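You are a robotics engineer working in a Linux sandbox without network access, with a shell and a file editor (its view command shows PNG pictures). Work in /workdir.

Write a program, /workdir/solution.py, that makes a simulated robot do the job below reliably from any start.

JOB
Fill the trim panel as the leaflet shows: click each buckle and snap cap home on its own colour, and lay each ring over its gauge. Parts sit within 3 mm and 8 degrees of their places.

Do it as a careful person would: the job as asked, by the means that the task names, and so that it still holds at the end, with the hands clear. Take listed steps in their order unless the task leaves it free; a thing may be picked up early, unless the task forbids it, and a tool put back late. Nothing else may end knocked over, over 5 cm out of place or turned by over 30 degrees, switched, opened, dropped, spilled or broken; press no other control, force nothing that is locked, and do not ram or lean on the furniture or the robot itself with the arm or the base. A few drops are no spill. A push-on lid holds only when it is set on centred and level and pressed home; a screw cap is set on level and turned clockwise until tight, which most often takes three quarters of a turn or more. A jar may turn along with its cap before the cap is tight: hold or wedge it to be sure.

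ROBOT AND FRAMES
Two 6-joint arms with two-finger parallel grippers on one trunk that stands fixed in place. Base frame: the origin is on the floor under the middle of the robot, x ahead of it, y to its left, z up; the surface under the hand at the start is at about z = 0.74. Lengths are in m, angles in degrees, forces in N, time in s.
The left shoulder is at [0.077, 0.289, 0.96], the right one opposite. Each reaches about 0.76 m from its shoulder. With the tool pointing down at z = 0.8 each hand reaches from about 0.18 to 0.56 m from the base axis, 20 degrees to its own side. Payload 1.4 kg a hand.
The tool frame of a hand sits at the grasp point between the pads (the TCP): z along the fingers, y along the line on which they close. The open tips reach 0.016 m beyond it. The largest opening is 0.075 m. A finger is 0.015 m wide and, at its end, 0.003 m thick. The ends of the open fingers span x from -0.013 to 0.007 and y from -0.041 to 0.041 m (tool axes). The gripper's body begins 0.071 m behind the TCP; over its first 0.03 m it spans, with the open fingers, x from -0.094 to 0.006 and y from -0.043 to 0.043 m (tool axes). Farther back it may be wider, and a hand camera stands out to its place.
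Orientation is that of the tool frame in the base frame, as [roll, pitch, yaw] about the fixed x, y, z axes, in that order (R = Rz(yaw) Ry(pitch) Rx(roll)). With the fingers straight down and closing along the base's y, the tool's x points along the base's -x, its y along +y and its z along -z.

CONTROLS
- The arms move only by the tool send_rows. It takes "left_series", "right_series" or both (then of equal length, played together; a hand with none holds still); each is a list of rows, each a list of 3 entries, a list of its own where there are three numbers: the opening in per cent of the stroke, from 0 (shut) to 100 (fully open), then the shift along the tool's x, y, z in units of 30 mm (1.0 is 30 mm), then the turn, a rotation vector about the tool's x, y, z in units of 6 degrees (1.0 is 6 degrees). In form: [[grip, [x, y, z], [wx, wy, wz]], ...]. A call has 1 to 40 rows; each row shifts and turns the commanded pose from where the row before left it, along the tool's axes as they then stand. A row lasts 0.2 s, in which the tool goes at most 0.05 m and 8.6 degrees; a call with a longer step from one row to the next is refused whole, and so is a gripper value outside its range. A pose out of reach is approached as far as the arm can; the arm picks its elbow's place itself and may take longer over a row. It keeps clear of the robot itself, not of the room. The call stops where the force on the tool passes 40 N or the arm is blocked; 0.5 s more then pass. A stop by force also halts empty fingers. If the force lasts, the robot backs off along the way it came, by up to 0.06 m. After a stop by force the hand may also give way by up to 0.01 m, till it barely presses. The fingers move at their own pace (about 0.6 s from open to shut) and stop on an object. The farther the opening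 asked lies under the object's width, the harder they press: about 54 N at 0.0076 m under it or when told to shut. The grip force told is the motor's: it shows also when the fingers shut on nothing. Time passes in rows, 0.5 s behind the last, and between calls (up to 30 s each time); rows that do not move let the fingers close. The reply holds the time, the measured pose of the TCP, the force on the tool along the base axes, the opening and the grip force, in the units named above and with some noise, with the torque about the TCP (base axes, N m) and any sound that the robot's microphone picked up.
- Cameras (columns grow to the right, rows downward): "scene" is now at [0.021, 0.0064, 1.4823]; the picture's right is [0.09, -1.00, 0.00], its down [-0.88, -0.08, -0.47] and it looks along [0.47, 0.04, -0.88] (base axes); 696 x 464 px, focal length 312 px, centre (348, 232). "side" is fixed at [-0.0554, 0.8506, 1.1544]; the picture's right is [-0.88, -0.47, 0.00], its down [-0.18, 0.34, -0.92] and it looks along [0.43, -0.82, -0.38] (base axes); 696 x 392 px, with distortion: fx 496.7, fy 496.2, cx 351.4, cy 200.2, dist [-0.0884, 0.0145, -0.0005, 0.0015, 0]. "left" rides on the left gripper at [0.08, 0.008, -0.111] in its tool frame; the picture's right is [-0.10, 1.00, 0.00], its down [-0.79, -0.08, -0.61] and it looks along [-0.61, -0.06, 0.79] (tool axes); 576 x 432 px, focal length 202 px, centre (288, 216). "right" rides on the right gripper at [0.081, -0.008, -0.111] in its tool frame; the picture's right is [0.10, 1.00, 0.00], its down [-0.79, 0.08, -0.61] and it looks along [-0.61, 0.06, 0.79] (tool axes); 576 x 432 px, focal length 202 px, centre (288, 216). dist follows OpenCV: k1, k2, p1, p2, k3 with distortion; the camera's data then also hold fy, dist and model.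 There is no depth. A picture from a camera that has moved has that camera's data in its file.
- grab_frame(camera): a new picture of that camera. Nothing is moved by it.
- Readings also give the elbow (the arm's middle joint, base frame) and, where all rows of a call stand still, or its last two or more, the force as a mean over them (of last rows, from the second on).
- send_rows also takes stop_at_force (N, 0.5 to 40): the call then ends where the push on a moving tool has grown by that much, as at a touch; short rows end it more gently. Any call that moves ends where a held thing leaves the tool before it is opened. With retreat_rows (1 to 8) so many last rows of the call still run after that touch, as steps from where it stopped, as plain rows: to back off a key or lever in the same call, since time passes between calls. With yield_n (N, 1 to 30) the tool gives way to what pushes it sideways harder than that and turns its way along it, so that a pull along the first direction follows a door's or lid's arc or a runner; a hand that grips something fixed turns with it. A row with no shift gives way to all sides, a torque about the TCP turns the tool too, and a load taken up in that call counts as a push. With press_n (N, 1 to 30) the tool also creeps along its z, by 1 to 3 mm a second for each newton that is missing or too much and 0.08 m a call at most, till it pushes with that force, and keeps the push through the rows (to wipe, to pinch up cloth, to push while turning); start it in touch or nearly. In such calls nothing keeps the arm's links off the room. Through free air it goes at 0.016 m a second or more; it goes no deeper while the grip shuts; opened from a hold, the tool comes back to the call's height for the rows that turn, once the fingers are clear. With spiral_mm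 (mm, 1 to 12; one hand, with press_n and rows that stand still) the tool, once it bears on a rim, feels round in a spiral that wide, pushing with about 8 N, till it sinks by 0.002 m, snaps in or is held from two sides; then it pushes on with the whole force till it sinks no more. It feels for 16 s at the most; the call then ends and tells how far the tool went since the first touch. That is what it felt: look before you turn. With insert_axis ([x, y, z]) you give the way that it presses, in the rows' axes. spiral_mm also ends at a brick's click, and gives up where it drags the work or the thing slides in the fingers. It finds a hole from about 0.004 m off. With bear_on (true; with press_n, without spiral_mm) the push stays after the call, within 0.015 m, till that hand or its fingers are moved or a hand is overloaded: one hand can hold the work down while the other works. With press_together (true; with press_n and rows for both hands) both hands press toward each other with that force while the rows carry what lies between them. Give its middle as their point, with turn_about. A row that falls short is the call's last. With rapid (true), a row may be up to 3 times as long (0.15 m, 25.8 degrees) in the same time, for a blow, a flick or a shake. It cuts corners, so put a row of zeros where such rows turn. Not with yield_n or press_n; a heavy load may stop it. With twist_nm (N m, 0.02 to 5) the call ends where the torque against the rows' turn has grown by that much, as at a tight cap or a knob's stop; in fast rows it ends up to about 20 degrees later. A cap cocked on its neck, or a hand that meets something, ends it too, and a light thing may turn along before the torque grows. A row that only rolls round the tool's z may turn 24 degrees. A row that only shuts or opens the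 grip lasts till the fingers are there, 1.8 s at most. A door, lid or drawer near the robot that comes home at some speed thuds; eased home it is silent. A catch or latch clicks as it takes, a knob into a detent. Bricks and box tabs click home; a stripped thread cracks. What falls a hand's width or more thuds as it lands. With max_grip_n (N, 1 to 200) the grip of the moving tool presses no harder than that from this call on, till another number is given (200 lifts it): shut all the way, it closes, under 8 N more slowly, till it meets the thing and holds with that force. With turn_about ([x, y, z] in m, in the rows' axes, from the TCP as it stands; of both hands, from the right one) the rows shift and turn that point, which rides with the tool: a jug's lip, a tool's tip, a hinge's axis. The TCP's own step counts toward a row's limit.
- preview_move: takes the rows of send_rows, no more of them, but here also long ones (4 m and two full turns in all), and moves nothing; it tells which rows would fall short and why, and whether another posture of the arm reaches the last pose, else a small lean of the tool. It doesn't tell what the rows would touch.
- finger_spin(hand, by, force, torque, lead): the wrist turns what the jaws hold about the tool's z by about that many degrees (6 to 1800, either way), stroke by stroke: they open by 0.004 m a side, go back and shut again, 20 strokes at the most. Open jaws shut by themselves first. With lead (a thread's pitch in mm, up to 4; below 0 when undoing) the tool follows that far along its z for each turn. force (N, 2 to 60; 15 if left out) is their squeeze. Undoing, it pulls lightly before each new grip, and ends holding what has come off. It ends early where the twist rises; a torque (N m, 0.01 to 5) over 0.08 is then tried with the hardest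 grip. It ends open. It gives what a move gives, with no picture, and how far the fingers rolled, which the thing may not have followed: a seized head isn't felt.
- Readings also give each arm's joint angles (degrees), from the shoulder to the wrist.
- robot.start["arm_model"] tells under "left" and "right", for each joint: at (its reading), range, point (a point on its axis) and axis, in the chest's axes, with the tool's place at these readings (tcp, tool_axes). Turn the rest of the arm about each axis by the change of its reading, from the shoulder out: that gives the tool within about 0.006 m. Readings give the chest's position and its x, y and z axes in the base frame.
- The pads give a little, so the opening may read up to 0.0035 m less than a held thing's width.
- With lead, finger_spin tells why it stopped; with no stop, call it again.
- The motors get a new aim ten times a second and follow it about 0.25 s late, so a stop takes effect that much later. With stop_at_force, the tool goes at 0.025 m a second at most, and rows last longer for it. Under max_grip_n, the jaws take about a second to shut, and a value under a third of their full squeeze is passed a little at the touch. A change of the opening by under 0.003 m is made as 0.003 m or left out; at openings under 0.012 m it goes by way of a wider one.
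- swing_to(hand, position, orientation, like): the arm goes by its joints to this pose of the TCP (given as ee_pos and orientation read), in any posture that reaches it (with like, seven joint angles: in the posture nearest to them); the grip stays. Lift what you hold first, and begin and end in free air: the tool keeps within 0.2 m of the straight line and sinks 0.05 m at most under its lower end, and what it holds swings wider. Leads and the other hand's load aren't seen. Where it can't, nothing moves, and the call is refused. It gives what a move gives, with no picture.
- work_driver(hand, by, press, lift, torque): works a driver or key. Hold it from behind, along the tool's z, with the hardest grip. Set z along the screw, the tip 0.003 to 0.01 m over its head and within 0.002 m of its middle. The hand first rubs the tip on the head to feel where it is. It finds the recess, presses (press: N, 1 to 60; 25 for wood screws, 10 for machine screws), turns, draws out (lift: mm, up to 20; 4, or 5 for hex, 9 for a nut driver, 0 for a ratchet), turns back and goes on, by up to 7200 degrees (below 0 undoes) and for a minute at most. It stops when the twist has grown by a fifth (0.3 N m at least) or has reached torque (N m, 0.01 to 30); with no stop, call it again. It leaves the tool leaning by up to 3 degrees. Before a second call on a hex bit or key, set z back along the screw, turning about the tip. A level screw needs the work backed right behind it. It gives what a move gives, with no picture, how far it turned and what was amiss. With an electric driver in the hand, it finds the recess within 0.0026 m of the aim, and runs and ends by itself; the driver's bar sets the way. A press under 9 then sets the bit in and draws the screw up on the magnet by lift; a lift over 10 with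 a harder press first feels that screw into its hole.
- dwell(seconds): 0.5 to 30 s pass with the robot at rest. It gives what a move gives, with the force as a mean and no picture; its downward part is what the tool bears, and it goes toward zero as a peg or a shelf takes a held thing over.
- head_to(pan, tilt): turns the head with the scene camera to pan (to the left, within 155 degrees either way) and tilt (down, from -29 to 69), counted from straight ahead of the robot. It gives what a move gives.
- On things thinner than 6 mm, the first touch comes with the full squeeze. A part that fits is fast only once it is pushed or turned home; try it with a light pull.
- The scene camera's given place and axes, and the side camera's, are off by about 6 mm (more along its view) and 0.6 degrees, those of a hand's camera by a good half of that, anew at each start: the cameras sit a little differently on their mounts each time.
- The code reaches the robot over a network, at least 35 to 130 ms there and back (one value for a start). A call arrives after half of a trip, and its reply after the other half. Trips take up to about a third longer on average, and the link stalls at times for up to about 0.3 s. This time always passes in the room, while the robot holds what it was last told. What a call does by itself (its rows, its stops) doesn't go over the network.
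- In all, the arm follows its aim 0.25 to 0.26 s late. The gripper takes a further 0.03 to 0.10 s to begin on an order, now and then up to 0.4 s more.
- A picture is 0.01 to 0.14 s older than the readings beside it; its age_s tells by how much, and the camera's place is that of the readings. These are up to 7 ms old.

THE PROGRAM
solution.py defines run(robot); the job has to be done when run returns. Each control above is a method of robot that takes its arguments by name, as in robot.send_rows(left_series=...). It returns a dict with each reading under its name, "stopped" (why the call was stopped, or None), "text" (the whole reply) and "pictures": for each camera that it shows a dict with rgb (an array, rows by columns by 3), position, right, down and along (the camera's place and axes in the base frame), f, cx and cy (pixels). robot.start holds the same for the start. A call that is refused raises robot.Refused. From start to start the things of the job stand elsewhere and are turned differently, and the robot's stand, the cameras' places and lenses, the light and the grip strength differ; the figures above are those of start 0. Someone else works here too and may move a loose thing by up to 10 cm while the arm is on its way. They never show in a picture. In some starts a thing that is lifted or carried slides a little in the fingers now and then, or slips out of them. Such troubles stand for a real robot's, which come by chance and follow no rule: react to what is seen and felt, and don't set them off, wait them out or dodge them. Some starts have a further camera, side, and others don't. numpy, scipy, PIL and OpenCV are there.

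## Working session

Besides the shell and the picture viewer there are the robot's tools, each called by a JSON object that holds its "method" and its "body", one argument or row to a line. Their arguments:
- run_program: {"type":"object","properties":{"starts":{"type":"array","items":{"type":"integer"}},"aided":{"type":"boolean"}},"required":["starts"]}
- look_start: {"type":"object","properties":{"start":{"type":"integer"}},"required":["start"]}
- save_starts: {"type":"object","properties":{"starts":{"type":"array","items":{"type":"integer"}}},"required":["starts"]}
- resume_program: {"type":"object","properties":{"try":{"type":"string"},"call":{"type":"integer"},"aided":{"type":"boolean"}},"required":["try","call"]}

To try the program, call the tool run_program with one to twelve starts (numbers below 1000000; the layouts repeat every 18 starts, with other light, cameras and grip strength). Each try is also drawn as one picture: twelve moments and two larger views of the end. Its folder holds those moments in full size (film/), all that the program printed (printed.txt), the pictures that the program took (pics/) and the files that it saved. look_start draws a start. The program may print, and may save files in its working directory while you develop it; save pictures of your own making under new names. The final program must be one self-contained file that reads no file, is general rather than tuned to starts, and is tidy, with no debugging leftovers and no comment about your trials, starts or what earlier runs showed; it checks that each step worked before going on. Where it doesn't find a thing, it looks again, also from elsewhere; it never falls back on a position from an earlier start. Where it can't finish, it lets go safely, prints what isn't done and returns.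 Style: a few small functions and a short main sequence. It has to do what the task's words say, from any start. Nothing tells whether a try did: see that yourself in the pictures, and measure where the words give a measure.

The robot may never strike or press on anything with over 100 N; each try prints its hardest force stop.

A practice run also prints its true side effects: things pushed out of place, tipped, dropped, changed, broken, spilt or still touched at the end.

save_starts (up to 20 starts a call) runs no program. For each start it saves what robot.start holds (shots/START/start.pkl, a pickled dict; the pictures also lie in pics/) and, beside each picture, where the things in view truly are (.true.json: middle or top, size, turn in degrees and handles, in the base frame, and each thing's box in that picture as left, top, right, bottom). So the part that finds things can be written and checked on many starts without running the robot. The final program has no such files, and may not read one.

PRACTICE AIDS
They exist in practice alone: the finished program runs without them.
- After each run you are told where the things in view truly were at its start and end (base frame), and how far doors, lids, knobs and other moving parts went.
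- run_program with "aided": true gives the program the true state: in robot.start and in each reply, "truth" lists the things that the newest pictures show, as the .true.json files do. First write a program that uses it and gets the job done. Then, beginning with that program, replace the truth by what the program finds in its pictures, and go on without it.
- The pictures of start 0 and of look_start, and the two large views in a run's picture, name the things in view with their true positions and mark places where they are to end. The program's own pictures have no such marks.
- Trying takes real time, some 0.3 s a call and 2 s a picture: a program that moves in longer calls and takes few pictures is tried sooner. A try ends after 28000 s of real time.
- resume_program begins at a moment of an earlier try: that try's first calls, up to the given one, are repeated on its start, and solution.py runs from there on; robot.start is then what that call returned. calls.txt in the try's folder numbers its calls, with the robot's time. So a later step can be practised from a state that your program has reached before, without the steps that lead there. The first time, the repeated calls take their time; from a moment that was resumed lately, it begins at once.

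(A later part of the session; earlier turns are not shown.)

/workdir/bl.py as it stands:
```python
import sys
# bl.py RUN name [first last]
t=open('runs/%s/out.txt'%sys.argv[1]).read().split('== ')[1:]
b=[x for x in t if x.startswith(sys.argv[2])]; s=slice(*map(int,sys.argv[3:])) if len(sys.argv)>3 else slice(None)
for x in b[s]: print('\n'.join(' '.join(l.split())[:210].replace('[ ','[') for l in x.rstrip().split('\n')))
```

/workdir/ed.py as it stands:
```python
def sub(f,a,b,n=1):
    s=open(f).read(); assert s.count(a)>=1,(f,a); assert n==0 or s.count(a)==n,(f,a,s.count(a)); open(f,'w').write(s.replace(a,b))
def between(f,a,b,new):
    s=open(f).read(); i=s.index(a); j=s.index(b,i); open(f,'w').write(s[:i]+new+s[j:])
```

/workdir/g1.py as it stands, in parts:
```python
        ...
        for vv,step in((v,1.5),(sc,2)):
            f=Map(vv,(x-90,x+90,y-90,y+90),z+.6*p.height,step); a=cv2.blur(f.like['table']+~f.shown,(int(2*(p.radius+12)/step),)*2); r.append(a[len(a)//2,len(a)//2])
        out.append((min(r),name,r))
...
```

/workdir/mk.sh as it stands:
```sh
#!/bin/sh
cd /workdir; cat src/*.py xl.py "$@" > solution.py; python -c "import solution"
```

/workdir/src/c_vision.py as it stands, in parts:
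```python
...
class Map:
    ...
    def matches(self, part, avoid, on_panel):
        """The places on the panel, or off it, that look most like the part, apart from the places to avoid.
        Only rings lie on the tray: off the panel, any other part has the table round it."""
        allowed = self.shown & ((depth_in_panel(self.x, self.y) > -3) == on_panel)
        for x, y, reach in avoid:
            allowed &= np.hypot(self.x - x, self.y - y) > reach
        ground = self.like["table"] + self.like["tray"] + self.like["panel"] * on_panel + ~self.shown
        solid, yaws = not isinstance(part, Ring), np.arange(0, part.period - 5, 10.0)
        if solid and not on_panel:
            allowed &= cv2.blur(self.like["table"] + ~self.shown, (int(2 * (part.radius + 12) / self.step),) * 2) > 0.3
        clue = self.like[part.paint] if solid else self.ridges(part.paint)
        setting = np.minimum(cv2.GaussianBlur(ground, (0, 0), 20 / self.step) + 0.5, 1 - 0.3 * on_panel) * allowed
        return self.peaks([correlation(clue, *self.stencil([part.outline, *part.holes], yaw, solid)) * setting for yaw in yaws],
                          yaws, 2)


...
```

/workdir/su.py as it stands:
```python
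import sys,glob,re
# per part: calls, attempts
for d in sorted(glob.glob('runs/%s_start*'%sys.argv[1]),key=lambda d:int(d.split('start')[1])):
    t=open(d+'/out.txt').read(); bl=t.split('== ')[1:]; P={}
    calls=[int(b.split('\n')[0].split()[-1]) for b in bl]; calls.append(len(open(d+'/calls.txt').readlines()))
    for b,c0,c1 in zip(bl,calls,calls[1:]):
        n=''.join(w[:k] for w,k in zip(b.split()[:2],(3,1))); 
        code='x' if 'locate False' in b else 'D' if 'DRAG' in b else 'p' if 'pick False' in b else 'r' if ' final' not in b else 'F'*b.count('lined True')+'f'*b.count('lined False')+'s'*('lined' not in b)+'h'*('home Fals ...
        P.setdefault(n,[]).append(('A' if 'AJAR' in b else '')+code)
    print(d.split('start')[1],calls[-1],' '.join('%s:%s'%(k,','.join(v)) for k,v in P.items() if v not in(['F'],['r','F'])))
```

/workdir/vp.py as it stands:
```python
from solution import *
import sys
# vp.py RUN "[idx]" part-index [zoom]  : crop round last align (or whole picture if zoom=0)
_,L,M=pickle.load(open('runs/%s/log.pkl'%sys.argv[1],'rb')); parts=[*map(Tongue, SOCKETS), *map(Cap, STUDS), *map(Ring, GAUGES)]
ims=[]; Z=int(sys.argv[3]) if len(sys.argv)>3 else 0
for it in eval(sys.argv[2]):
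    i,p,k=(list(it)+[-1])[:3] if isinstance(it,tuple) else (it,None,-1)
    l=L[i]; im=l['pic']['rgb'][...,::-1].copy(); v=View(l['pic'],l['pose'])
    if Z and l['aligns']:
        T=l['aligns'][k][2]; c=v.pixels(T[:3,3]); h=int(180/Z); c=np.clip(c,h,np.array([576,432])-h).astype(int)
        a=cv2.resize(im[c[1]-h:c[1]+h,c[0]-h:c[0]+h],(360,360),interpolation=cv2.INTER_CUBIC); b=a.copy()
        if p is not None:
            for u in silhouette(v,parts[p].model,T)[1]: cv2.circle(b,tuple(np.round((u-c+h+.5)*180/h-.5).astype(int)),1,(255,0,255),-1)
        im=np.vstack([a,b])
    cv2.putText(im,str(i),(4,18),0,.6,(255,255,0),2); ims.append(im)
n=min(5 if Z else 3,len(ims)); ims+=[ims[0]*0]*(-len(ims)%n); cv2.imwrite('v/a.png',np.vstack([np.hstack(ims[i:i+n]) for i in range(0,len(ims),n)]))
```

```bash
cd /workdir; sed -i "s/f.like\['table'\]+~f.shown/f.like['table']+f.like['green']+~f.shown/" g1.py; python g1.py
```

```text
runs/048_start102 [('red cap', [68, 60]), ('yellow cap', [76, 68]), ('red buckle', [78, 70]), ('yellow buckle', [74, 70])]
runs/048_start103 [('red cap', [53, 59]), ('red cap', [53, 54]), ('red cap', [54, 54]), ('red cap', [55, 58])]
runs/048_start104 [('white cap', [61, 65]), ('red cap', [70, 64]), ('yellow cap', [69, 66]), ('blue cap', [67, 74])]
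runs/048_start105 [('red cap', [70, 61]), ('yellow cap', [70, 66]), ('blue cap', [66, 74]), ('blue cap', [67, 76])]
runs/048_start106 [('red cap', [65, 59]), ('yellow cap', [69, 66]), ('yellow buckle', [72, 69]), ('red buckle', [74, 69])]
runs/048_start107 [('red cap', [75, 65]), ('yellow cap', [72, 69]), ('yellow buckle', [69, 70]), ('white buckle', [71, 72])]
runs/048_start109 [('blue cap', [44, 58]), ('black cap', [54, 52]), ('red cap', [69, 60]), ('blue cap', [63, 74])]
runs/048_start110 [('red cap', [75, 64]), ('yellow cap', [76, 67]), ('red buckle', [77, 69]), ('yellow buckle', [75, 71])]
runs/048_start114 [('red cap', [68, 63]), ('red buckle', [68, 64]), ('yellow cap', [70, 66]), ('yellow buckle', [69, 71])]
runs/048_start116 [('red cap', [68, 63]), ('yellow cap', [71, 65]), ('red buckle', [73, 71]), ('white cap', [71, 74])]
runs/048_start117 [('white cap', [55, 61]), ('white cap', [60, 74]), ('white cap', [61, 72]), ('white cap', [61, 66])]
runs/048_start119 [('black cap', [40, 85]), ('blue cap', [45, 76]), ('white cap', [55, 54]), ('red cap', [74, 62])]
runs/051_start124 [('black cap', [35, 1]), ('black cap', [31, 5]), ('black cap', [6, 35]), ('black cap', [60, 28])]
```

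```bash
cd /workdir; python bl.py 048_start119 "black cap" | grep -A1 locate; python bl.py 048_start119 "blue cap" | grep -A1 locate;  python bl.py 048_start109 "blue cap" | grep -A1 locate
```

```text
locate True [-165. 72.1 -8. 0. ] 76:78/100,21,68,60,100 74/56/33 66/39/28
plan right cost 0 tilt 12 final
locate True [-195.5 132.5 -8. -0. ] 85:56/100,100 84/32 82
plan right cost 0 tilt 8 final
locate True [159.5 95.3 -8. -0. ] 82:94/100,100,100 81/32 60/34
plan right cost 729 tilt 50 DRAG
--
locate True [162.5 66.4 -8. -0. ] 85:94/92,96,96 80/32 60/38
plan right cost 206 tilt 50 DRAG
--
locate True [174.6 28.6 -8. -0. ] 89:97/100,100,100 81/31/19 60/29
plan right cost 173 tilt 50 DRAG
--
locate True [149.2 18.2 -8. 0. ] 93:96/100,96,53,100 80/32/19 62/29/16
plan right cost 17 tilt 48 [-161. 120. -8. 45.]
--
locate True [-159.9 115.6 -8. 0. ] 97:49/100,100 83/32 77
plan right cost 0 tilt 18 final
```

```bash
cd /workdir; python vp.py 048_start119 "[76,85,78]" 0
```

```text
(no output)
```

View /workdir/v/a.png

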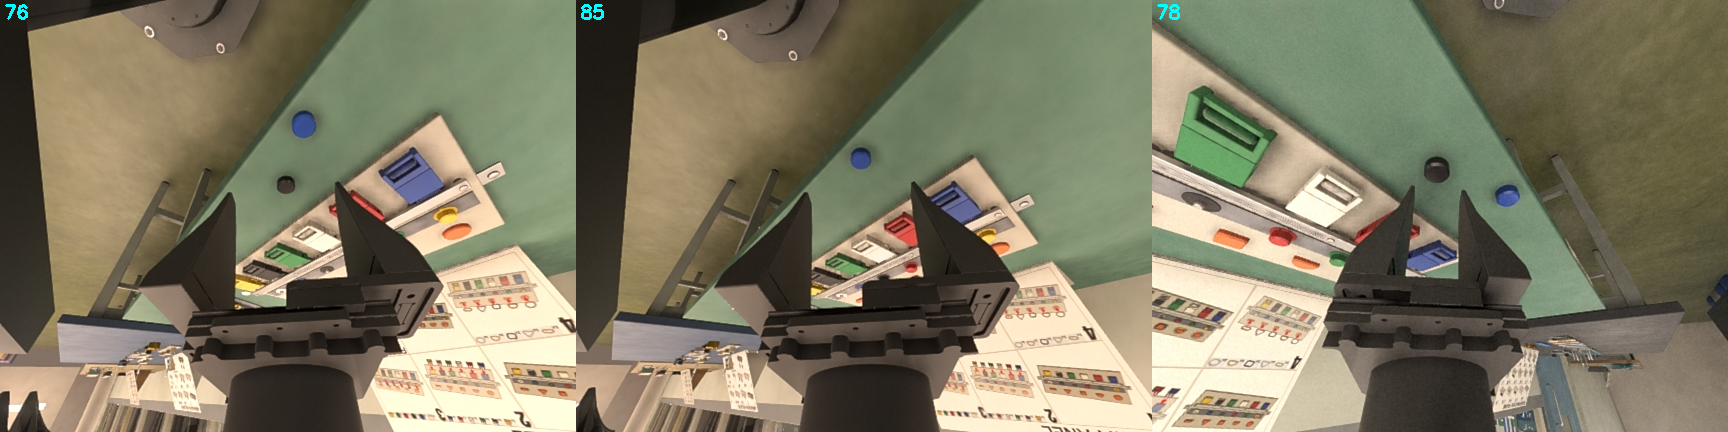

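```bash
cd /workdir; sed -i "s/f.like\['table'\]+f.like\['green'\]+~f.shown/np.float32((f.image[...,1]>1.03*f.image[...,::2].max(-1))|~f.shown)/" g1.py; python g1.py
```

```text
runs/048_start102 [('red cap', [71, 68]), ('blue cap', [73, 70]), ('blue buckle', [76, 73]), ('red buckle', [80, 73])]
runs/048_start103 [('red cap', [56, 64]), ('red cap', [58, 62]), ('red cap', [58, 61]), ('red cap', [59, 64])]
runs/048_start104 [('blue cap', [62, 66]), ('white cap', [69, 83]), ('red cap', [72, 71]), ('blue cap', [72, 71])]
runs/048_start105 [('blue cap', [62, 68]), ('blue cap', [63, 64]), ('blue cap', [63, 68]), ('blue cap', [63, 66])]
runs/048_start106 [('red cap', [68, 66]), ('blue cap', [73, 68]), ('blue buckle', [76, 72]), ('yellow cap', [73, 76])]
runs/048_start107 [('red cap', [77, 71]), ('blue cap', [74, 73]), ('blue buckle', [76, 73]), ('red buckle', [76, 74])]
runs/048_start109 [('blue cap', [41, 57]), ('black cap', [57, 56]), ('blue cap', [58, 66]), ('blue cap', [58, 65])]
runs/048_start110 [('red cap', [77, 71]), ('blue cap', [78, 72]), ('blue buckle', [76, 72]), ('blue buckle', [75, 72])]
runs/048_start114 [('red buckle', [71, 68]), ('red cap', [72, 68]), ('blue cap', [72, 71]), ('yellow buckle', [72, 75])]
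runs/048_start116 [('red cap', [73, 70]), ('blue cap', [73, 73]), ('red buckle', [76, 74]), ('blue buckle', [77, 75])]
runs/048_start117 [('white cap', [69, 88]), ('red cap', [73, 71]), ('blue cap', [74, 71]), ('red buckle', [76, 74])]
runs/048_start119 [('red cap', [77, 68]), ('white cap', [70, 76]), ('blue cap', [77, 71]), ('blue buckle', [77, 73])]
runs/051_start124 [('black cap', [26, 0]), ('black cap', [34, 0]), ('black cap', [8, 41]), ('black cap', [64, 25])]
```

```bash
cd /workdir; cat > e6.py <<'EOF'
from ed import *
sub('src/c_vision.py','''            allowed &= cv2.blur(self.like["table"] + ~self.shown, (int(2 * (part.radius + 12) / self.step),) * 2) > 0.3
''','''            table = (self.image[..., 1] > 1.03 * self.image[..., ::2].max(-1)) | ~self.shown
            allowed &= cv2.blur(np.float32(table), (int(2 * (part.radius + 12) / self.step),) * 2) > 0.3
''')
EOF
python e6.py; ./mk.sh; mkdir -p old/src_v6; cp src/*.py old/src_v6/
```

```text
(no output)
```

{"method": "run_program", "body": {
  "starts": [144,147,148,149,151,154,145,146,150,152,153,155],
  "aided": true
}}

```text
start 144: the program ran to its end; ended at 1309 s after 855 calls; force stops 0; side effects: none; picture: runs/052_start144/film.png
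truly, at the start (base frame, m): round ring middle [0.421, -0.311, 0.757], turned -83.0 degrees; d-shaped ring middle [0.328, -0.234, 0.757], turned -83.0 degrees; square ring middle [0.492, -0.214, 0.757], turned -83.0 degrees; triangle ring middle [0.343, -0.321, 0.757], turned -83.0 degrees; oval ring middle [0.41, -0.224, 0.757], turned -83.0 degrees; buckle tongue middle [0.41, 0.45, 0.746], turned -113.0 degrees; buckle tongue middle [0.313, 0.313, 0.746], turned -83.0 degrees; buckle tongue middle [0.557, 0.334, 0.746], turned -100.0 degrees; buckle tongue middle [0.479, 0.321, 0.746], turned -66.0 degrees; buckle tongue middle [0.317, 0.404, 0.746], turned -71.0 degrees; buckle tongue middle [0.39, 0.312, 0.746], turned -82.0 degrees; snap cap middle [0.276, 0.076, 0.745], turned -66.0 degrees; snap cap middle [0.281, -0.132, 0.745], turned 90.0 degrees; snap cap middle [0.425, -0.396, 0.745], turned 27.0 degrees; snap cap middle [0.283, 0.128, 0.745], turned 146.0 degrees; snap cap middle [0.314, 0.016, 0.745], turned 164.0 degrees
truly, at the end (base frame, m): round ring middle [0.522, 0.21, 0.751], turned -37.0 degrees; d-shaped ring middle [0.522, 0.13, 0.751], turned -90.0 degrees; square ring middle [0.522, 0.05, 0.751], turned -90.0 degrees; triangle ring middle [0.526, -0.031, 0.751], turned -89.0 degrees; oval ring middle [0.522, -0.11, 0.751], turned -90.0 degrees; buckle tongue middle [0.362, 0.215, 0.754], turned -90.0 degrees; buckle tongue middle [0.362, 0.149, 0.754], turned -90.0 degrees; buckle tongue middle [0.362, 0.083, 0.754], turned -90.0 degrees; buckle tongue middle [0.362, 0.017, 0.754], turned -90.0 degrees; buckle tongue middle [0.362, -0.049, 0.754], turned -90.0 degrees; buckle tongue middle [0.362, -0.115, 0.754], turned -90.0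 degrees; snap cap middle [0.463, 0.215, 0.756], turned -24.0 degrees; snap cap middle [0.463, 0.149, 0.756], turned 134.0 degrees; snap cap middle [0.463, 0.083, 0.756], turned 87.0 degrees; snap cap middle [0.463, 0.017, 0.756], turned 177.0 degrees; snap cap middle [0.463, -0.049, 0.756], turned 88.0 degrees
All parts are in their places.

start 147: the program ran to its end; ended at 1415 s after 916 calls; force stops 0; side effects: none; picture: runs/052_start147/film.png
truly, at the start (base frame, m): round ring middle [0.499, -0.41, 0.757], turned -92.0 degrees; d-shaped ring middle [0.42, -0.319, 0.757], turned -92.0 degrees; square ring middle [0.585, -0.325, 0.757], turned -92.0 degrees; triangle ring middle [0.421, -0.407, 0.757], turned -92.0 degrees; oval ring middle [0.502, -0.322, 0.757], turned -92.0 degrees; buckle tongue middle [0.442, 0.36, 0.746], turned -52.0 degrees; buckle tongue middle [0.375, 0.29, 0.746], turned -92.0 degrees; buckle tongue middle [0.566, 0.269, 0.746], turned -100.0 degrees; buckle tongue middle [0.556, 0.343, 0.746], turned -94.0 degrees; buckle tongue middle [0.343, 0.408, 0.746], turned -95.0 degrees; buckle tongue middle [0.455, 0.272, 0.746], turned -92.0 degrees; snap cap middle [0.357, -0.262, 0.745], turned 11.0 degrees; snap cap middle [0.328, 0.211, 0.745], turned -46.0 degrees; snap cap middle [0.633, -0.218, 0.745], turned -22.0 degrees; snap cap middle [0.325, 0.029, 0.745], turned -31.0 degrees; snap cap middle [0.311, -0.088, 0.745], turned 24.0 degrees
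truly, at the end (base frame, m): round ring middle [0.572, 0.16, 0.751], turned -17.0 degrees; d-shaped ring middle [0.572, 0.08, 0.751], turned -91.0 degrees; square ring middle [0.572, 0.0, 0.751], turned -91.0 degrees; triangle ring middle [0.576, -0.08, 0.751], turned -90.0 degrees; oval ring middle [0.572, -0.16, 0.751], turned -90.0 degrees; buckle tongue middle [0.412, 0.165, 0.754], turned -90.0 degrees; buckle tongue middle [0.412, 0.099, 0.754], turned -90.0 degrees; buckle tongue middle [0.412, 0.033, 0.754], turned -90.0 degrees; buckle tongue middle [0.412, -0.033, 0.754], turned -90.0 degrees; buckle tongue middle [0.412, -0.099, 0.754], turned -90.0 degrees; buckle tongue middle [0.412, -0.165, 0.754], turned -90.0 degrees; snap cap middle [0.513, 0.165, 0.756], turned 86.0 degrees; snap cap middle [0.513, 0.099, 0.756], turned -46.0 degrees; snap cap middle [0.513, 0.033, 0.756], turned 40.0 degrees; snap cap middle [0.513, -0.033, 0.756], turned -46.0 degrees; snap cap middle [0.513, -0.099, 0.756], turned 10.0 degrees
All parts are in their places.

start 148: the program ran to its end; ended at 1359 s after 916 calls; force stops 0; side effects: none; picture: runs/052_start148/film.png
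truly, at the start (base frame, m): round ring middle [0.485, -0.324, 0.757], turned -78.0 degrees; d-shaped ring middle [0.386, -0.254, 0.757], turned -78.0 degrees; square ring middle [0.549, -0.221, 0.757], turned -78.0 degrees; triangle ring middle [0.408, -0.34, 0.757], turned -78.0 degrees; oval ring middle [0.467, -0.238, 0.757], turned -78.0 degrees; buckle tongue middle [0.457, 0.417, 0.746], turned -76.0 degrees; buckle tongue middle [0.358, 0.316, 0.746], turned -91.0 degrees; buckle tongue middle [0.608, 0.351, 0.746], turned -103.0 degrees; buckle tongue middle [0.541, 0.453, 0.746], turned -108.0 degrees; buckle tongue middle [0.359, 0.435, 0.746], turned -72.0 degrees; buckle tongue middle [0.522, 0.336, 0.746], turned -93.0 degrees; snap cap middle [0.328, 0.162, 0.745], turned 150.0 degrees; snap cap middle [0.448, 0.306, 0.745], turned 74.0 degrees; snap cap middle [0.307, -0.166, 0.745], turned 148.0 degrees; snap cap middle [0.337, 0.074, 0.745], turned 158.0 degrees; snap cap middle [0.323, 0.263, 0.745], turned -6.0 degrees
truly, at the end (base frame, m): round ring middle [0.571, 0.21, 0.751], turned -33.0 degrees; d-shaped ring middle [0.572, 0.13, 0.751], turned -90.0 degrees; square ring middle [0.572, 0.05, 0.751], turned 0.0 degrees; triangle ring middle [0.576, -0.03, 0.751], turned -90.0 degrees; oval ring middle [0.572, -0.111, 0.751], turned -90.0 degrees; buckle tongue middle [0.412, 0.215, 0.754], turned -90.0 degrees; buckle tongue middle [0.412, 0.149, 0.754], turned -90.0 degrees; buckle tongue middle [0.412, 0.083, 0.754], turned -90.0 degrees; buckle tongue middle [0.412, 0.017, 0.754], turned -90.0 degrees; buckle tongue middle [0.412, -0.049, 0.754], turned -90.0 degrees; buckle tongue middle [0.412, -0.115, 0.754], turned -90.0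 degrees; snap cap middle [0.513, 0.215, 0.756], turned 165.0 degrees; snap cap middle [0.513, 0.149, 0.756], turned 59.0 degrees; snap cap middle [0.513, 0.083, 0.756], turned 178.0 degrees; snap cap middle [0.513, 0.017, 0.756], turned 173.0 degrees; snap cap middle [0.513, -0.049, 0.756], turned -7.0 degrees
All parts are in their places.

start 149: the program ran to its end; ended at 1427 s after 932 calls; force stops 0; side effects: none; picture: runs/052_start149/film.png
truly, at the start (base frame, m): round ring middle [0.574, -0.466, 0.757], turned -84.0 degrees; d-shaped ring middle [0.483, -0.388, 0.757], turned -84.0 degrees; square ring middle [0.647, -0.37, 0.757], turned -84.0 degrees; triangle ring middle [0.496, -0.475, 0.757], turned -84.0 degrees; oval ring middle [0.565, -0.379, 0.757], turned -84.0 degrees; buckle tongue middle [0.488, 0.306, 0.746], turned -83.0 degrees; buckle tongue middle [0.395, 0.234, 0.746], turned -94.0 degrees; buckle tongue middle [0.598, 0.221, 0.746], turned -117.0 degrees; buckle tongue middle [0.562, 0.347, 0.746], turned -83.0 degrees; buckle tongue middle [0.407, 0.366, 0.746], turned -97.0 degrees; buckle tongue middle [0.504, 0.227, 0.746], turned -94.0 degrees; snap cap middle [0.396, -0.176, 0.745], turned -96.0 degrees; snap cap middle [0.422, 0.292, 0.745], turned -53.0 degrees; snap cap middle [0.705, -0.267, 0.745], turned -97.0 degrees; snap cap middle [0.366, 0.111, 0.745], turned 88.0 degrees; snap cap middle [0.365, 0.148, 0.745], turned 178.0 degrees
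truly, at the end (base frame, m): round ring middle [0.622, 0.11, 0.751], turned 7.0 degrees; d-shaped ring middle [0.622, 0.03, 0.751], turned -89.0 degrees; square ring middle [0.622, -0.05, 0.751], turned -91.0 degrees; triangle ring middle [0.626, -0.13, 0.751], turned -91.0 degrees; oval ring middle [0.621, -0.21, 0.751], turned -90.0 degrees; buckle tongue middle [0.462, 0.115, 0.754], turned -90.0 degrees; buckle tongue middle [0.462, 0.049, 0.754], turned -90.0 degrees; buckle tongue middle [0.462, -0.017, 0.754], turned -90.0 degrees; buckle tongue middle [0.462, -0.083, 0.754], turned -90.0 degrees; buckle tongue middle [0.462, -0.149, 0.754], turned -90.0 degrees; buckle tongue middle [0.462, -0.215, 0.754], turned -90.0 degrees; snap cap middle [0.563, 0.115, 0.756], turned -50.0 degrees; snap cap middle [0.563, 0.049, 0.756], turned -85.0 degrees; snap cap middle [0.563, -0.017, 0.756], turned -69.0 degrees; snap cap middle [0.563, -0.083, 0.756], turned 59.0 degrees; snap cap middle [0.563, -0.149, 0.756], turned 133.0 degrees
All parts are in their places.

start 151: the program ran to its end; ended at 1371 s after 865 calls; force stops 0; side effects: none; picture: runs/052_start151/film.png
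truly, at the start (base frame, m): round ring middle [0.44, -0.349, 0.757], turned -79.0 degrees; d-shaped ring middle [0.343, -0.278, 0.757], turned -79.0 degrees; square ring middle [0.506, -0.247, 0.757], turned -79.0 degrees; triangle ring middle [0.363, -0.364, 0.757], turned -79.0 degrees; oval ring middle [0.424, -0.263, 0.757], turned -79.0 degrees; buckle tongue middle [0.441, 0.422, 0.746], turned -87.0 degrees; buckle tongue middle [0.377, 0.337, 0.746], turned -95.0 degrees; buckle tongue middle [0.562, 0.351, 0.746], turned -72.0 degrees; buckle tongue middle [0.517, 0.45, 0.746], turned -87.0 degrees; buckle tongue middle [0.336, 0.443, 0.746], turned -65.0 degrees; buckle tongue middle [0.48, 0.319, 0.746], turned -93.0 degrees; snap cap middle [0.309, -0.105, 0.745], turned -171.0 degrees; snap cap middle [0.346, 0.234, 0.745], turned 10.0 degrees; snap cap middle [0.31, 0.065, 0.745], turned 75.0 degrees; snap cap middle [0.343, 0.175, 0.745], turned -124.0 degrees; snap cap middle [0.647, 0.04, 0.745], turned -40.0 degrees
truly, at the end (base frame, m): round ring middle [0.572, 0.21, 0.751], turned -5.0 degrees; d-shaped ring middle [0.572, 0.13, 0.751], turned -90.0 degrees; square ring middle [0.572, 0.05, 0.751], turned 0.0 degrees; triangle ring middle [0.577, -0.031, 0.751], turned -90.0 degrees; oval ring middle [0.572, -0.11, 0.751], turned -90.0 degrees; buckle tongue middle [0.412, 0.215, 0.754], turned -90.0 degrees; buckle tongue middle [0.412, 0.149, 0.754], turned -90.0 degrees; buckle tongue middle [0.412, 0.083, 0.754], turned -90.0 degrees; buckle tongue middle [0.412, 0.017, 0.754], turned -90.0 degrees; buckle tongue middle [0.412, -0.049, 0.754], turned -90.0 degrees; buckle tongue middle [0.412, -0.115, 0.754], turned -90.0 degrees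; snap cap middle [0.513, 0.215, 0.756], turned -126.0 degrees; snap cap middle [0.513, 0.149, 0.756], turned 10.0 degrees; snap cap middle [0.513, 0.083, 0.756], turned 90.0 degrees; snap cap middle [0.513, 0.017, 0.756], turned -125.0 degrees; snap cap middle [0.513, -0.049, 0.756], turned -72.0 degrees
All parts are in their places.

start 154: the program ran to its end; ended at 1297 s after 863 calls; force stops 0; side effects: none; picture: runs/052_start154/film.png
truly, at the start (base frame, m): round ring middle [0.453, -0.375, 0.757], turned -90.0 degrees; d-shaped ring middle [0.37, -0.287, 0.757], turned -90.0 degrees; square ring middle [0.536, -0.287, 0.757], turned -90.0 degrees; triangle ring middle [0.375, -0.375, 0.757], turned -90.0 degrees; oval ring middle [0.453, -0.287, 0.757], turned -90.0 degrees; buckle tongue middle [0.458, 0.36, 0.746], turned -100.0 degrees; buckle tongue middle [0.335, 0.281, 0.746], turned -87.0 degrees; buckle tongue middle [0.545, 0.306, 0.746], turned -76.0 degrees; buckle tongue middle [0.631, 0.376, 0.746], turned -60.0 degrees; buckle tongue middle [0.336, 0.401, 0.746], turned -76.0 degrees; buckle tongue middle [0.45, 0.293, 0.746], turned -81.0 degrees; snap cap middle [0.34, 0.201, 0.745], turned 171.0 degrees; snap cap middle [0.458, 0.236, 0.745], turned -105.0 degrees; snap cap middle [0.421, -0.441, 0.745], turned 37.0 degrees; snap cap middle [0.403, 0.408, 0.745], turned -90.0 degrees; snap cap middle [0.333, -0.143, 0.745], turned 9.0 degrees
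truly, at the end (base frame, m): round ring middle [0.572, 0.159, 0.751], turned -45.0 degrees; d-shaped ring middle [0.572, 0.08, 0.751], turned -90.0 degrees; square ring middle [0.572, 0.0, 0.751], turned -90.0 degrees; triangle ring middle [0.577, -0.08, 0.751], turned -89.0 degrees; oval ring middle [0.572, -0.16, 0.751], turned -92.0 degrees; buckle tongue middle [0.412, 0.165, 0.754], turned -90.0 degrees; buckle tongue middle [0.412, 0.099, 0.754], turned -90.0 degrees; buckle tongue middle [0.412, 0.033, 0.754], turned -90.0 degrees; buckle tongue middle [0.412, -0.033, 0.754], turned -90.0 degrees; buckle tongue middle [0.412, -0.099, 0.754], turned -90.0 degrees; buckle tongue middle [0.412, -0.165, 0.754], turned -90.0 degrees; snap cap middle [0.513, 0.165, 0.756], turned 171.0 degrees; snap cap middle [0.513, 0.099, 0.756], turned -30.0 degrees; snap cap middle [0.513, 0.033, 0.756], turned 85.0 degrees; snap cap middle [0.513, -0.033, 0.756], turned -135.0 degrees; snap cap middle [0.513, -0.099, 0.756], turned 9.0 degrees
All parts are in their places.

start 145: the program ran to its end; ended at 1584 s after 1048 calls; force stops 0; side effects: none; picture: runs/052_start145/film.png
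truly, at the start (base frame, m): round ring middle [0.561, -0.463, 0.757], turned -81.0 degrees; d-shaped ring middle [0.465, -0.389, 0.757], turned -81.0 degrees; square ring middle [0.629, -0.363, 0.757], turned -81.0 degrees; triangle ring middle [0.483, -0.475, 0.757], turned -81.0 degrees; oval ring middle [0.547, -0.376, 0.757], turned -81.0 degrees; buckle tongue middle [0.497, 0.284, 0.746], turned -79.0 degrees; buckle tongue middle [0.41, 0.157, 0.746], turned -104.0 degrees; buckle tongue middle [0.689, 0.185, 0.746], turned -113.0 degrees; buckle tongue middle [0.69, 0.27, 0.746], turned -117.0 degrees; buckle tongue middle [0.405, 0.27, 0.746], turned -57.0 degrees; buckle tongue middle [0.492, 0.161, 0.746], turned -70.0 degrees; snap cap middle [0.37, 0.017, 0.745], turned 36.0 degrees; snap cap middle [0.468, 0.414, 0.745], turned 123.0 degrees; snap cap middle [0.381, -0.548, 0.745], turned -143.0 degrees; snap cap middle [0.334, 0.236, 0.745], turned 174.0 degrees; snap cap middle [0.703, -0.005, 0.745], turned -117.0 degrees
truly, at the end (base frame, m): round ring middle [0.622, 0.059, 0.751], turned -6.0 degrees; d-shaped ring middle [0.622, -0.02, 0.751], turned -89.0 degrees; square ring middle [0.622, -0.1, 0.751], turned -89.0 degrees; triangle ring middle [0.619, -0.176, 0.751], turned 30.0 degrees; oval ring middle [0.622, -0.26, 0.751], turned -89.0 degrees; buckle tongue middle [0.462, 0.065, 0.754], turned -90.0 degrees; buckle tongue middle [0.462, -0.001, 0.754], turned -90.0 degrees; buckle tongue middle [0.462, -0.067, 0.754], turned -90.0 degrees; buckle tongue middle [0.462, -0.133, 0.754], turned -90.0 degrees; buckle tongue middle [0.462, -0.199, 0.754], turned -90.0 degrees; buckle tongue middle [0.462, -0.265, 0.754], turned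 -90.0 degrees; snap cap middle [0.563, 0.065, 0.756], turned 27.0 degrees; snap cap middle [0.563, -0.001, 0.756], turned 77.0 degrees; snap cap middle [0.563, -0.067, 0.756], turned -71.0 degrees; snap cap middle [0.563, -0.133, 0.756], turned 97.0 degrees; snap cap middle [0.563, -0.199, 0.756], turned -98.0 degrees
All parts are in their places.

start 146: the program ran to its end; ended at 1337 s after 862 calls; force stops 0; side effects: none; picture: runs/052_start146/film.png
truly, at the start (base frame, m): round ring middle [0.499, -0.438, 0.757], turned -75.0 degrees; d-shaped ring middle [0.397, -0.375, 0.757], turned -75.0 degrees; square ring middle [0.556, -0.331, 0.757], turned -75.0 degrees; triangle ring middle [0.423, -0.458, 0.757], turned -75.0 degrees; oval ring middle [0.476, -0.353, 0.757], turned -75.0 degrees; buckle tongue middle [0.397, 0.302, 0.746], turned -109.0 degrees; buckle tongue middle [0.291, 0.222, 0.746], turned -104.0 degrees; buckle tongue middle [0.567, 0.214, 0.746], turned -85.0 degrees; buckle tongue middle [0.478, 0.258, 0.746], turned -86.0 degrees; buckle tongue middle [0.298, 0.288, 0.746], turned -67.0 degrees; buckle tongue middle [0.385, 0.238, 0.746], turned -96.0 degrees; snap cap middle [0.27, 0.047, 0.745], turned -133.0 degrees; snap cap middle [0.491, 0.192, 0.745], turned -66.0 degrees; snap cap middle [0.276, -0.075, 0.745], turned 84.0 degrees; snap cap middle [0.275, 0.137, 0.745], turned -128.0 degrees; snap cap middle [0.278, -0.19, 0.745], turned -6.0 degrees
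truly, at the end (base frame, m): round ring middle [0.522, 0.11, 0.751], turned -15.0 degrees; d-shaped ring middle [0.522, 0.031, 0.751], turned -89.0 degrees; square ring middle [0.522, -0.05, 0.751], turned 1.0 degrees; triangle ring middle [0.526, -0.13, 0.751], turned -90.0 degrees; oval ring middle [0.523, -0.21, 0.751], turned -90.0 degrees; buckle tongue middle [0.362, 0.115, 0.754], turned -90.0 degrees; buckle tongue middle [0.362, 0.049, 0.754], turned -90.0 degrees; buckle tongue middle [0.362, -0.017, 0.754], turned -90.0 degrees; buckle tongue middle [0.362, -0.083, 0.754], turned -90.0 degrees; buckle tongue middle [0.362, -0.149, 0.754], turned -90.0 degrees; buckle tongue middle [0.362, -0.215, 0.754], turned -90.0 degrees; snap cap middle [0.463, 0.115, 0.756], turned -103.0 degrees; snap cap middle [0.463, 0.049, 0.756], turned -96.0 degrees; snap cap middle [0.463, -0.017, 0.756], turned 54.0 degrees; snap cap middle [0.463, -0.083, 0.756], turned -159.0 degrees; snap cap middle [0.463, -0.149, 0.756], turned -36.0 degrees
All parts are in their places.

start 150: the program ran to its end; ended at 1640 s after 1048 calls; force stops 0; side effects: none; picture: runs/052_start150/film.png
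truly, at the start (base frame, m): round ring middle [0.536, -0.417, 0.757], turned -101.0 degrees; d-shaped ring middle [0.471, -0.315, 0.757], turned -101.0 degrees; square ring middle [0.633, -0.346, 0.757], turned -101.0 degrees; triangle ring middle [0.458, -0.402, 0.757], turned -101.0 degrees; oval ring middle [0.552, -0.33, 0.757], turned -101.0 degrees; buckle tongue middle [0.548, 0.309, 0.746], turned -87.0 degrees; buckle tongue middle [0.429, 0.223, 0.746], turned -90.0 degrees; buckle tongue middle [0.677, 0.219, 0.746], turned -62.0 degrees; buckle tongue middle [0.676, 0.352, 0.746], turned -120.0 degrees; buckle tongue middle [0.465, 0.282, 0.746], turned -93.0 degrees; buckle tongue middle [0.547, 0.25, 0.746], turned -87.0 degrees; snap cap middle [0.457, -0.149, 0.745], turned 93.0 degrees; snap cap middle [0.404, -0.182, 0.745], turned -70.0 degrees; snap cap middle [0.444, -0.066, 0.745], turned 127.0 degrees; snap cap middle [0.432, 0.088, 0.745], turned 56.0 degrees; snap cap middle [0.439, 0.039, 0.745], turned -40.0 degrees
truly, at the end (base frame, m): round ring middle [0.672, 0.11, 0.751], turned -25.0 degrees; d-shaped ring middle [0.673, 0.03, 0.751], turned -90.0 degrees; square ring middle [0.672, -0.05, 0.751], turned -90.0 degrees; triangle ring middle [0.676, -0.13, 0.751], turned -89.0 degrees; oval ring middle [0.671, -0.21, 0.751], turned -90.0 degrees; buckle tongue middle [0.512, 0.115, 0.754], turned -90.0 degrees; buckle tongue middle [0.512, 0.049, 0.754], turned -90.0 degrees; buckle tongue middle [0.512, -0.017, 0.754], turned -90.0 degrees; buckle tongue middle [0.512, -0.083, 0.754], turned -90.0 degrees; buckle tongue middle [0.512, -0.149, 0.754], turned -90.0 degrees; buckle tongue middle [0.512, -0.215, 0.754], turned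 -90.0 degrees; snap cap middle [0.613, 0.115, 0.756], turned 131.0 degrees; snap cap middle [0.613, 0.049, 0.756], turned -43.0 degrees; snap cap middle [0.613, -0.017, 0.756], turned 128.0 degrees; snap cap middle [0.613, -0.083, 0.756], turned 26.0 degrees; snap cap middle [0.613, -0.149, 0.756], turned -70.0 degrees
All parts are in their places.

start 152: the program ran to its end; ended at 1601 s after 1086 calls; force stops 0; side effects: none; picture: runs/052_start152/film.png
truly, at the start (base frame, m): round ring middle [0.598, -0.441, 0.757], turned -103.0 degrees; d-shaped ring middle [0.538, -0.336, 0.757], turned -103.0 degrees; square ring middle [0.699, -0.375, 0.757], turned -103.0 degrees; triangle ring middle [0.522, -0.423, 0.757], turned -103.0 degrees; oval ring middle [0.619, -0.356, 0.757], turned -103.0 degrees; buckle tongue middle [0.548, 0.334, 0.746], turned -75.0 degrees; buckle tongue middle [0.435, 0.211, 0.746], turned -92.0 degrees; buckle tongue middle [0.747, 0.212, 0.746], turned -110.0 degrees; buckle tongue middle [0.655, 0.278, 0.746], turned -83.0 degrees; buckle tongue middle [0.447, 0.352, 0.746], turned -70.0 degrees; buckle tongue middle [0.565, 0.244, 0.746], turned -92.0 degrees; snap cap middle [0.409, -0.093, 0.745], turned -91.0 degrees; snap cap middle [0.423, -0.146, 0.745], turned -140.0 degrees; snap cap middle [0.423, -0.226, 0.745], turned -70.0 degrees; snap cap middle [0.445, 0.102, 0.745], turned 164.0 degrees; snap cap middle [0.404, 0.106, 0.745], turned 89.0 degrees
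truly, at the end (base frame, m): round ring middle [0.672, 0.11, 0.751], turned -28.0 degrees; d-shaped ring middle [0.673, 0.03, 0.751], turned -90.0 degrees; square ring middle [0.672, -0.05, 0.751], turned -90.0 degrees; triangle ring middle [0.677, -0.13, 0.751], turned -90.0 degrees; oval ring middle [0.672, -0.21, 0.751], turned -90.0 degrees; buckle tongue middle [0.512, 0.115, 0.754], turned -90.0 degrees; buckle tongue middle [0.512, 0.049, 0.754], turned -90.0 degrees; buckle tongue middle [0.512, -0.017, 0.754], turned -90.0 degrees; buckle tongue middle [0.512, -0.083, 0.754], turned -90.0 degrees; buckle tongue middle [0.512, -0.149, 0.754], turned -90.0 degrees; buckle tongue middle [0.512, -0.215, 0.754], turned -90.0 degrees; snap cap middle [0.613, 0.115, 0.756], turned -61.0 degrees; snap cap middle [0.613, 0.049, 0.756], turned -126.0 degrees; snap cap middle [0.613, -0.017, 0.756], turned -54.0 degrees; snap cap middle [0.613, -0.083, 0.756], turned 135.0 degrees; snap cap middle [0.613, -0.149, 0.756], turned 59.0 degrees
All parts are in their places.

start 153: the program ran to its end; ended at 1654 s after 1104 calls; force stops 0; side effects: none; picture: runs/052_start153/film.png
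truly, at the start (base frame, m): round ring middle [0.529, -0.491, 0.757], turned -110.0 degrees; d-shaped ring middle [0.48, -0.38, 0.757], turned -110.0 degrees; square ring middle [0.636, -0.436, 0.757], turned -110.0 degrees; triangle ring middle [0.455, -0.465, 0.757], turned -110.0 degrees; oval ring middle [0.558, -0.408, 0.757], turned -110.0 degrees; buckle tongue middle [0.559, 0.247, 0.746], turned -68.0 degrees; buckle tongue middle [0.467, 0.203, 0.746], turned -105.0 degrees; buckle tongue middle [0.619, 0.178, 0.746], turned -112.0 degrees; buckle tongue middle [0.712, 0.183, 0.746], turned -93.0 degrees; buckle tongue middle [0.449, 0.287, 0.746], turned -88.0 degrees; buckle tongue middle [0.547, 0.185, 0.746], turned -93.0 degrees; snap cap middle [0.438, 0.018, 0.745], turned 46.0 degrees; snap cap middle [0.587, 0.392, 0.745], turned -171.0 degrees; snap cap middle [0.437, -0.191, 0.745], turned 89.0 degrees; snap cap middle [0.426, -0.05, 0.745], turned 67.0 degrees; snap cap middle [0.418, 0.118, 0.745], turned 81.0 degrees
truly, at the end (base frame, m): round ring middle [0.672, 0.06, 0.751], turned -34.0 degrees; d-shaped ring middle [0.672, -0.02, 0.751], turned -89.0 degrees; square ring middle [0.672, -0.101, 0.751], turned -92.0 degrees; triangle ring middle [0.677, -0.18, 0.751], turned -92.0 degrees; oval ring middle [0.672, -0.26, 0.751], turned -90.0 degrees; buckle tongue middle [0.512, 0.065, 0.754], turned -90.0 degrees; buckle tongue middle [0.512, -0.001, 0.754], turned -90.0 degrees; buckle tongue middle [0.512, -0.067, 0.754], turned -90.0 degrees; buckle tongue middle [0.512, -0.133, 0.754], turned -90.0 degrees; buckle tongue middle [0.512, -0.199, 0.754], turned -90.0 degrees; buckle tongue middle [0.512, -0.265, 0.754],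 turned -90.0 degrees; snap cap middle [0.613, 0.065, 0.756], turned 47.0 degrees; snap cap middle [0.613, -0.001, 0.756], turned 142.0 degrees; snap cap middle [0.613, -0.067, 0.756], turned 89.0 degrees; snap cap middle [0.613, -0.133, 0.756], turned 50.0 degrees; snap cap middle [0.613, -0.199, 0.756], turned 49.0 degrees
All parts are in their places.

start 155: the program ran to its end; ended at 1280 s after 870 calls; force stops 0; side effects: none; picture: runs/052_start155/film.png
truly, at the start (base frame, m): round ring middle [0.45, -0.449, 0.757], turned -105.0 degrees; d-shaped ring middle [0.393, -0.343, 0.757], turned -105.0 degrees; square ring middle [0.553, -0.385, 0.757], turned -105.0 degrees; triangle ring middle [0.374, -0.429, 0.757], turned -105.0 degrees; oval ring middle [0.473, -0.364, 0.757], turned -105.0 degrees; buckle tongue middle [0.438, 0.309, 0.746], turned -96.0 degrees; buckle tongue middle [0.373, 0.25, 0.746], turned -88.0 degrees; buckle tongue middle [0.612, 0.231, 0.746], turned -78.0 degrees; buckle tongue middle [0.63, 0.331, 0.746], turned -103.0 degrees; buckle tongue middle [0.337, 0.31, 0.746], turned -94.0 degrees; buckle tongue middle [0.526, 0.249, 0.746], turned -87.0 degrees; snap cap middle [0.34, -0.184, 0.745], turned -161.0 degrees; snap cap middle [0.361, 0.187, 0.745], turned -2.0 degrees; snap cap middle [0.326, -0.237, 0.745], turned 95.0 degrees; snap cap middle [0.329, 0.023, 0.745], turned 90.0 degrees; snap cap middle [0.299, 0.083, 0.745], turned -28.0 degrees
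truly, at the end (base frame, m): round ring middle [0.572, 0.11, 0.751], turned -14.0 degrees; d-shaped ring middle [0.573, 0.03, 0.751], turned -89.0 degrees; square ring middle [0.572, -0.05, 0.751], turned -89.0 degrees; triangle ring middle [0.576, -0.13, 0.751], turned -90.0 degrees; oval ring middle [0.572, -0.21, 0.751], turned -92.0 degrees; buckle tongue middle [0.412, 0.115, 0.754], turned -90.0 degrees; buckle tongue middle [0.412, 0.049, 0.754], turned -90.0 degrees; buckle tongue middle [0.412, -0.017, 0.754], turned -90.0 degrees; buckle tongue middle [0.412, -0.083, 0.754], turned -90.0 degrees; buckle tongue middle [0.412, -0.149, 0.754], turned -90.0 degrees; buckle tongue middle [0.412, -0.215, 0.754], turned -90.0 degrees; snap cap middle [0.513, 0.115, 0.756], turned -116.0 degrees; snap cap middle [0.513, 0.049, 0.756], turned -17.0 degrees; snap cap middle [0.513, -0.017, 0.756], turned 81.0 degrees; snap cap middle [0.513, -0.083, 0.756], turned 75.0 degrees; snap cap middle [0.513, -0.149, 0.756], turned -60.0 degrees
All parts are in their places.
```

```bash
cd /workdir; python su.py 052; diff -r src old/src_v6 && echo same; ls runs/052_start145 | head -8
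```

```text
144 855 blub:F!!! redb:F! whib:r,F! greb:FF! blab:F! yelb:F!
145 1048 blub:F! redb:F!! whib:F!!! greb:F!! blab:r,F!!!! yelb:FFFv,F!!!! yelc:p,F bluc:D,D,r,F
146 862 blub:F! redb:F! whib:p,r,F! greb:F!! blab:r,F!! yelb:r,F!!
147 916 blub:F!! redb:F!! whib:F!! greb:p,F!! blab:F!
148 916 blub:F!!! redb:F!!! whib:F!!!! greb:F!! blab:F! yelb:F!
149 932 blub:p,F! redb:F!! whib:F!! greb:F! blab:r,F!!! yelb:r,F!!
150 1048 blub:F!!! redb:F!!! whib:F!!!!!! greb:F!! blab:r,FF!!!! yelb:r,F!!!!!!!! grec:F! redc:F!
151 865 blub:F!!! redb:F!! whib:F! greb:F! blab:F! yelb:F!!
152 1086 blub:F!! redb:F!! whib:r,F! greb:F!! blab:r,F!!! yelb:r,F!!!!!!!! bluc:F! trir:Fh ovar:Fh,x
153 1104 blub:F!! redb:F! whib:FF!! greb:r,F!! blab:r,F! yelb:r,F!!! yelc:F! grec:F! redc:F! whic:D,D,D,r,F
154 863 blub:F! redb:F!! whib:F! greb:F! blab:F!! yelb:F!
155 870 blub:F!! redb:F!!! whib:F!! greb:F!! blab:F!! yelb:r,F!!
same
calls.txt
ck0026.pkl
ck0067.pkl
ck0107.pkl
ck0151.pkl
ck0199.pkl
ck0225.pkl
ck0274.pkl
```

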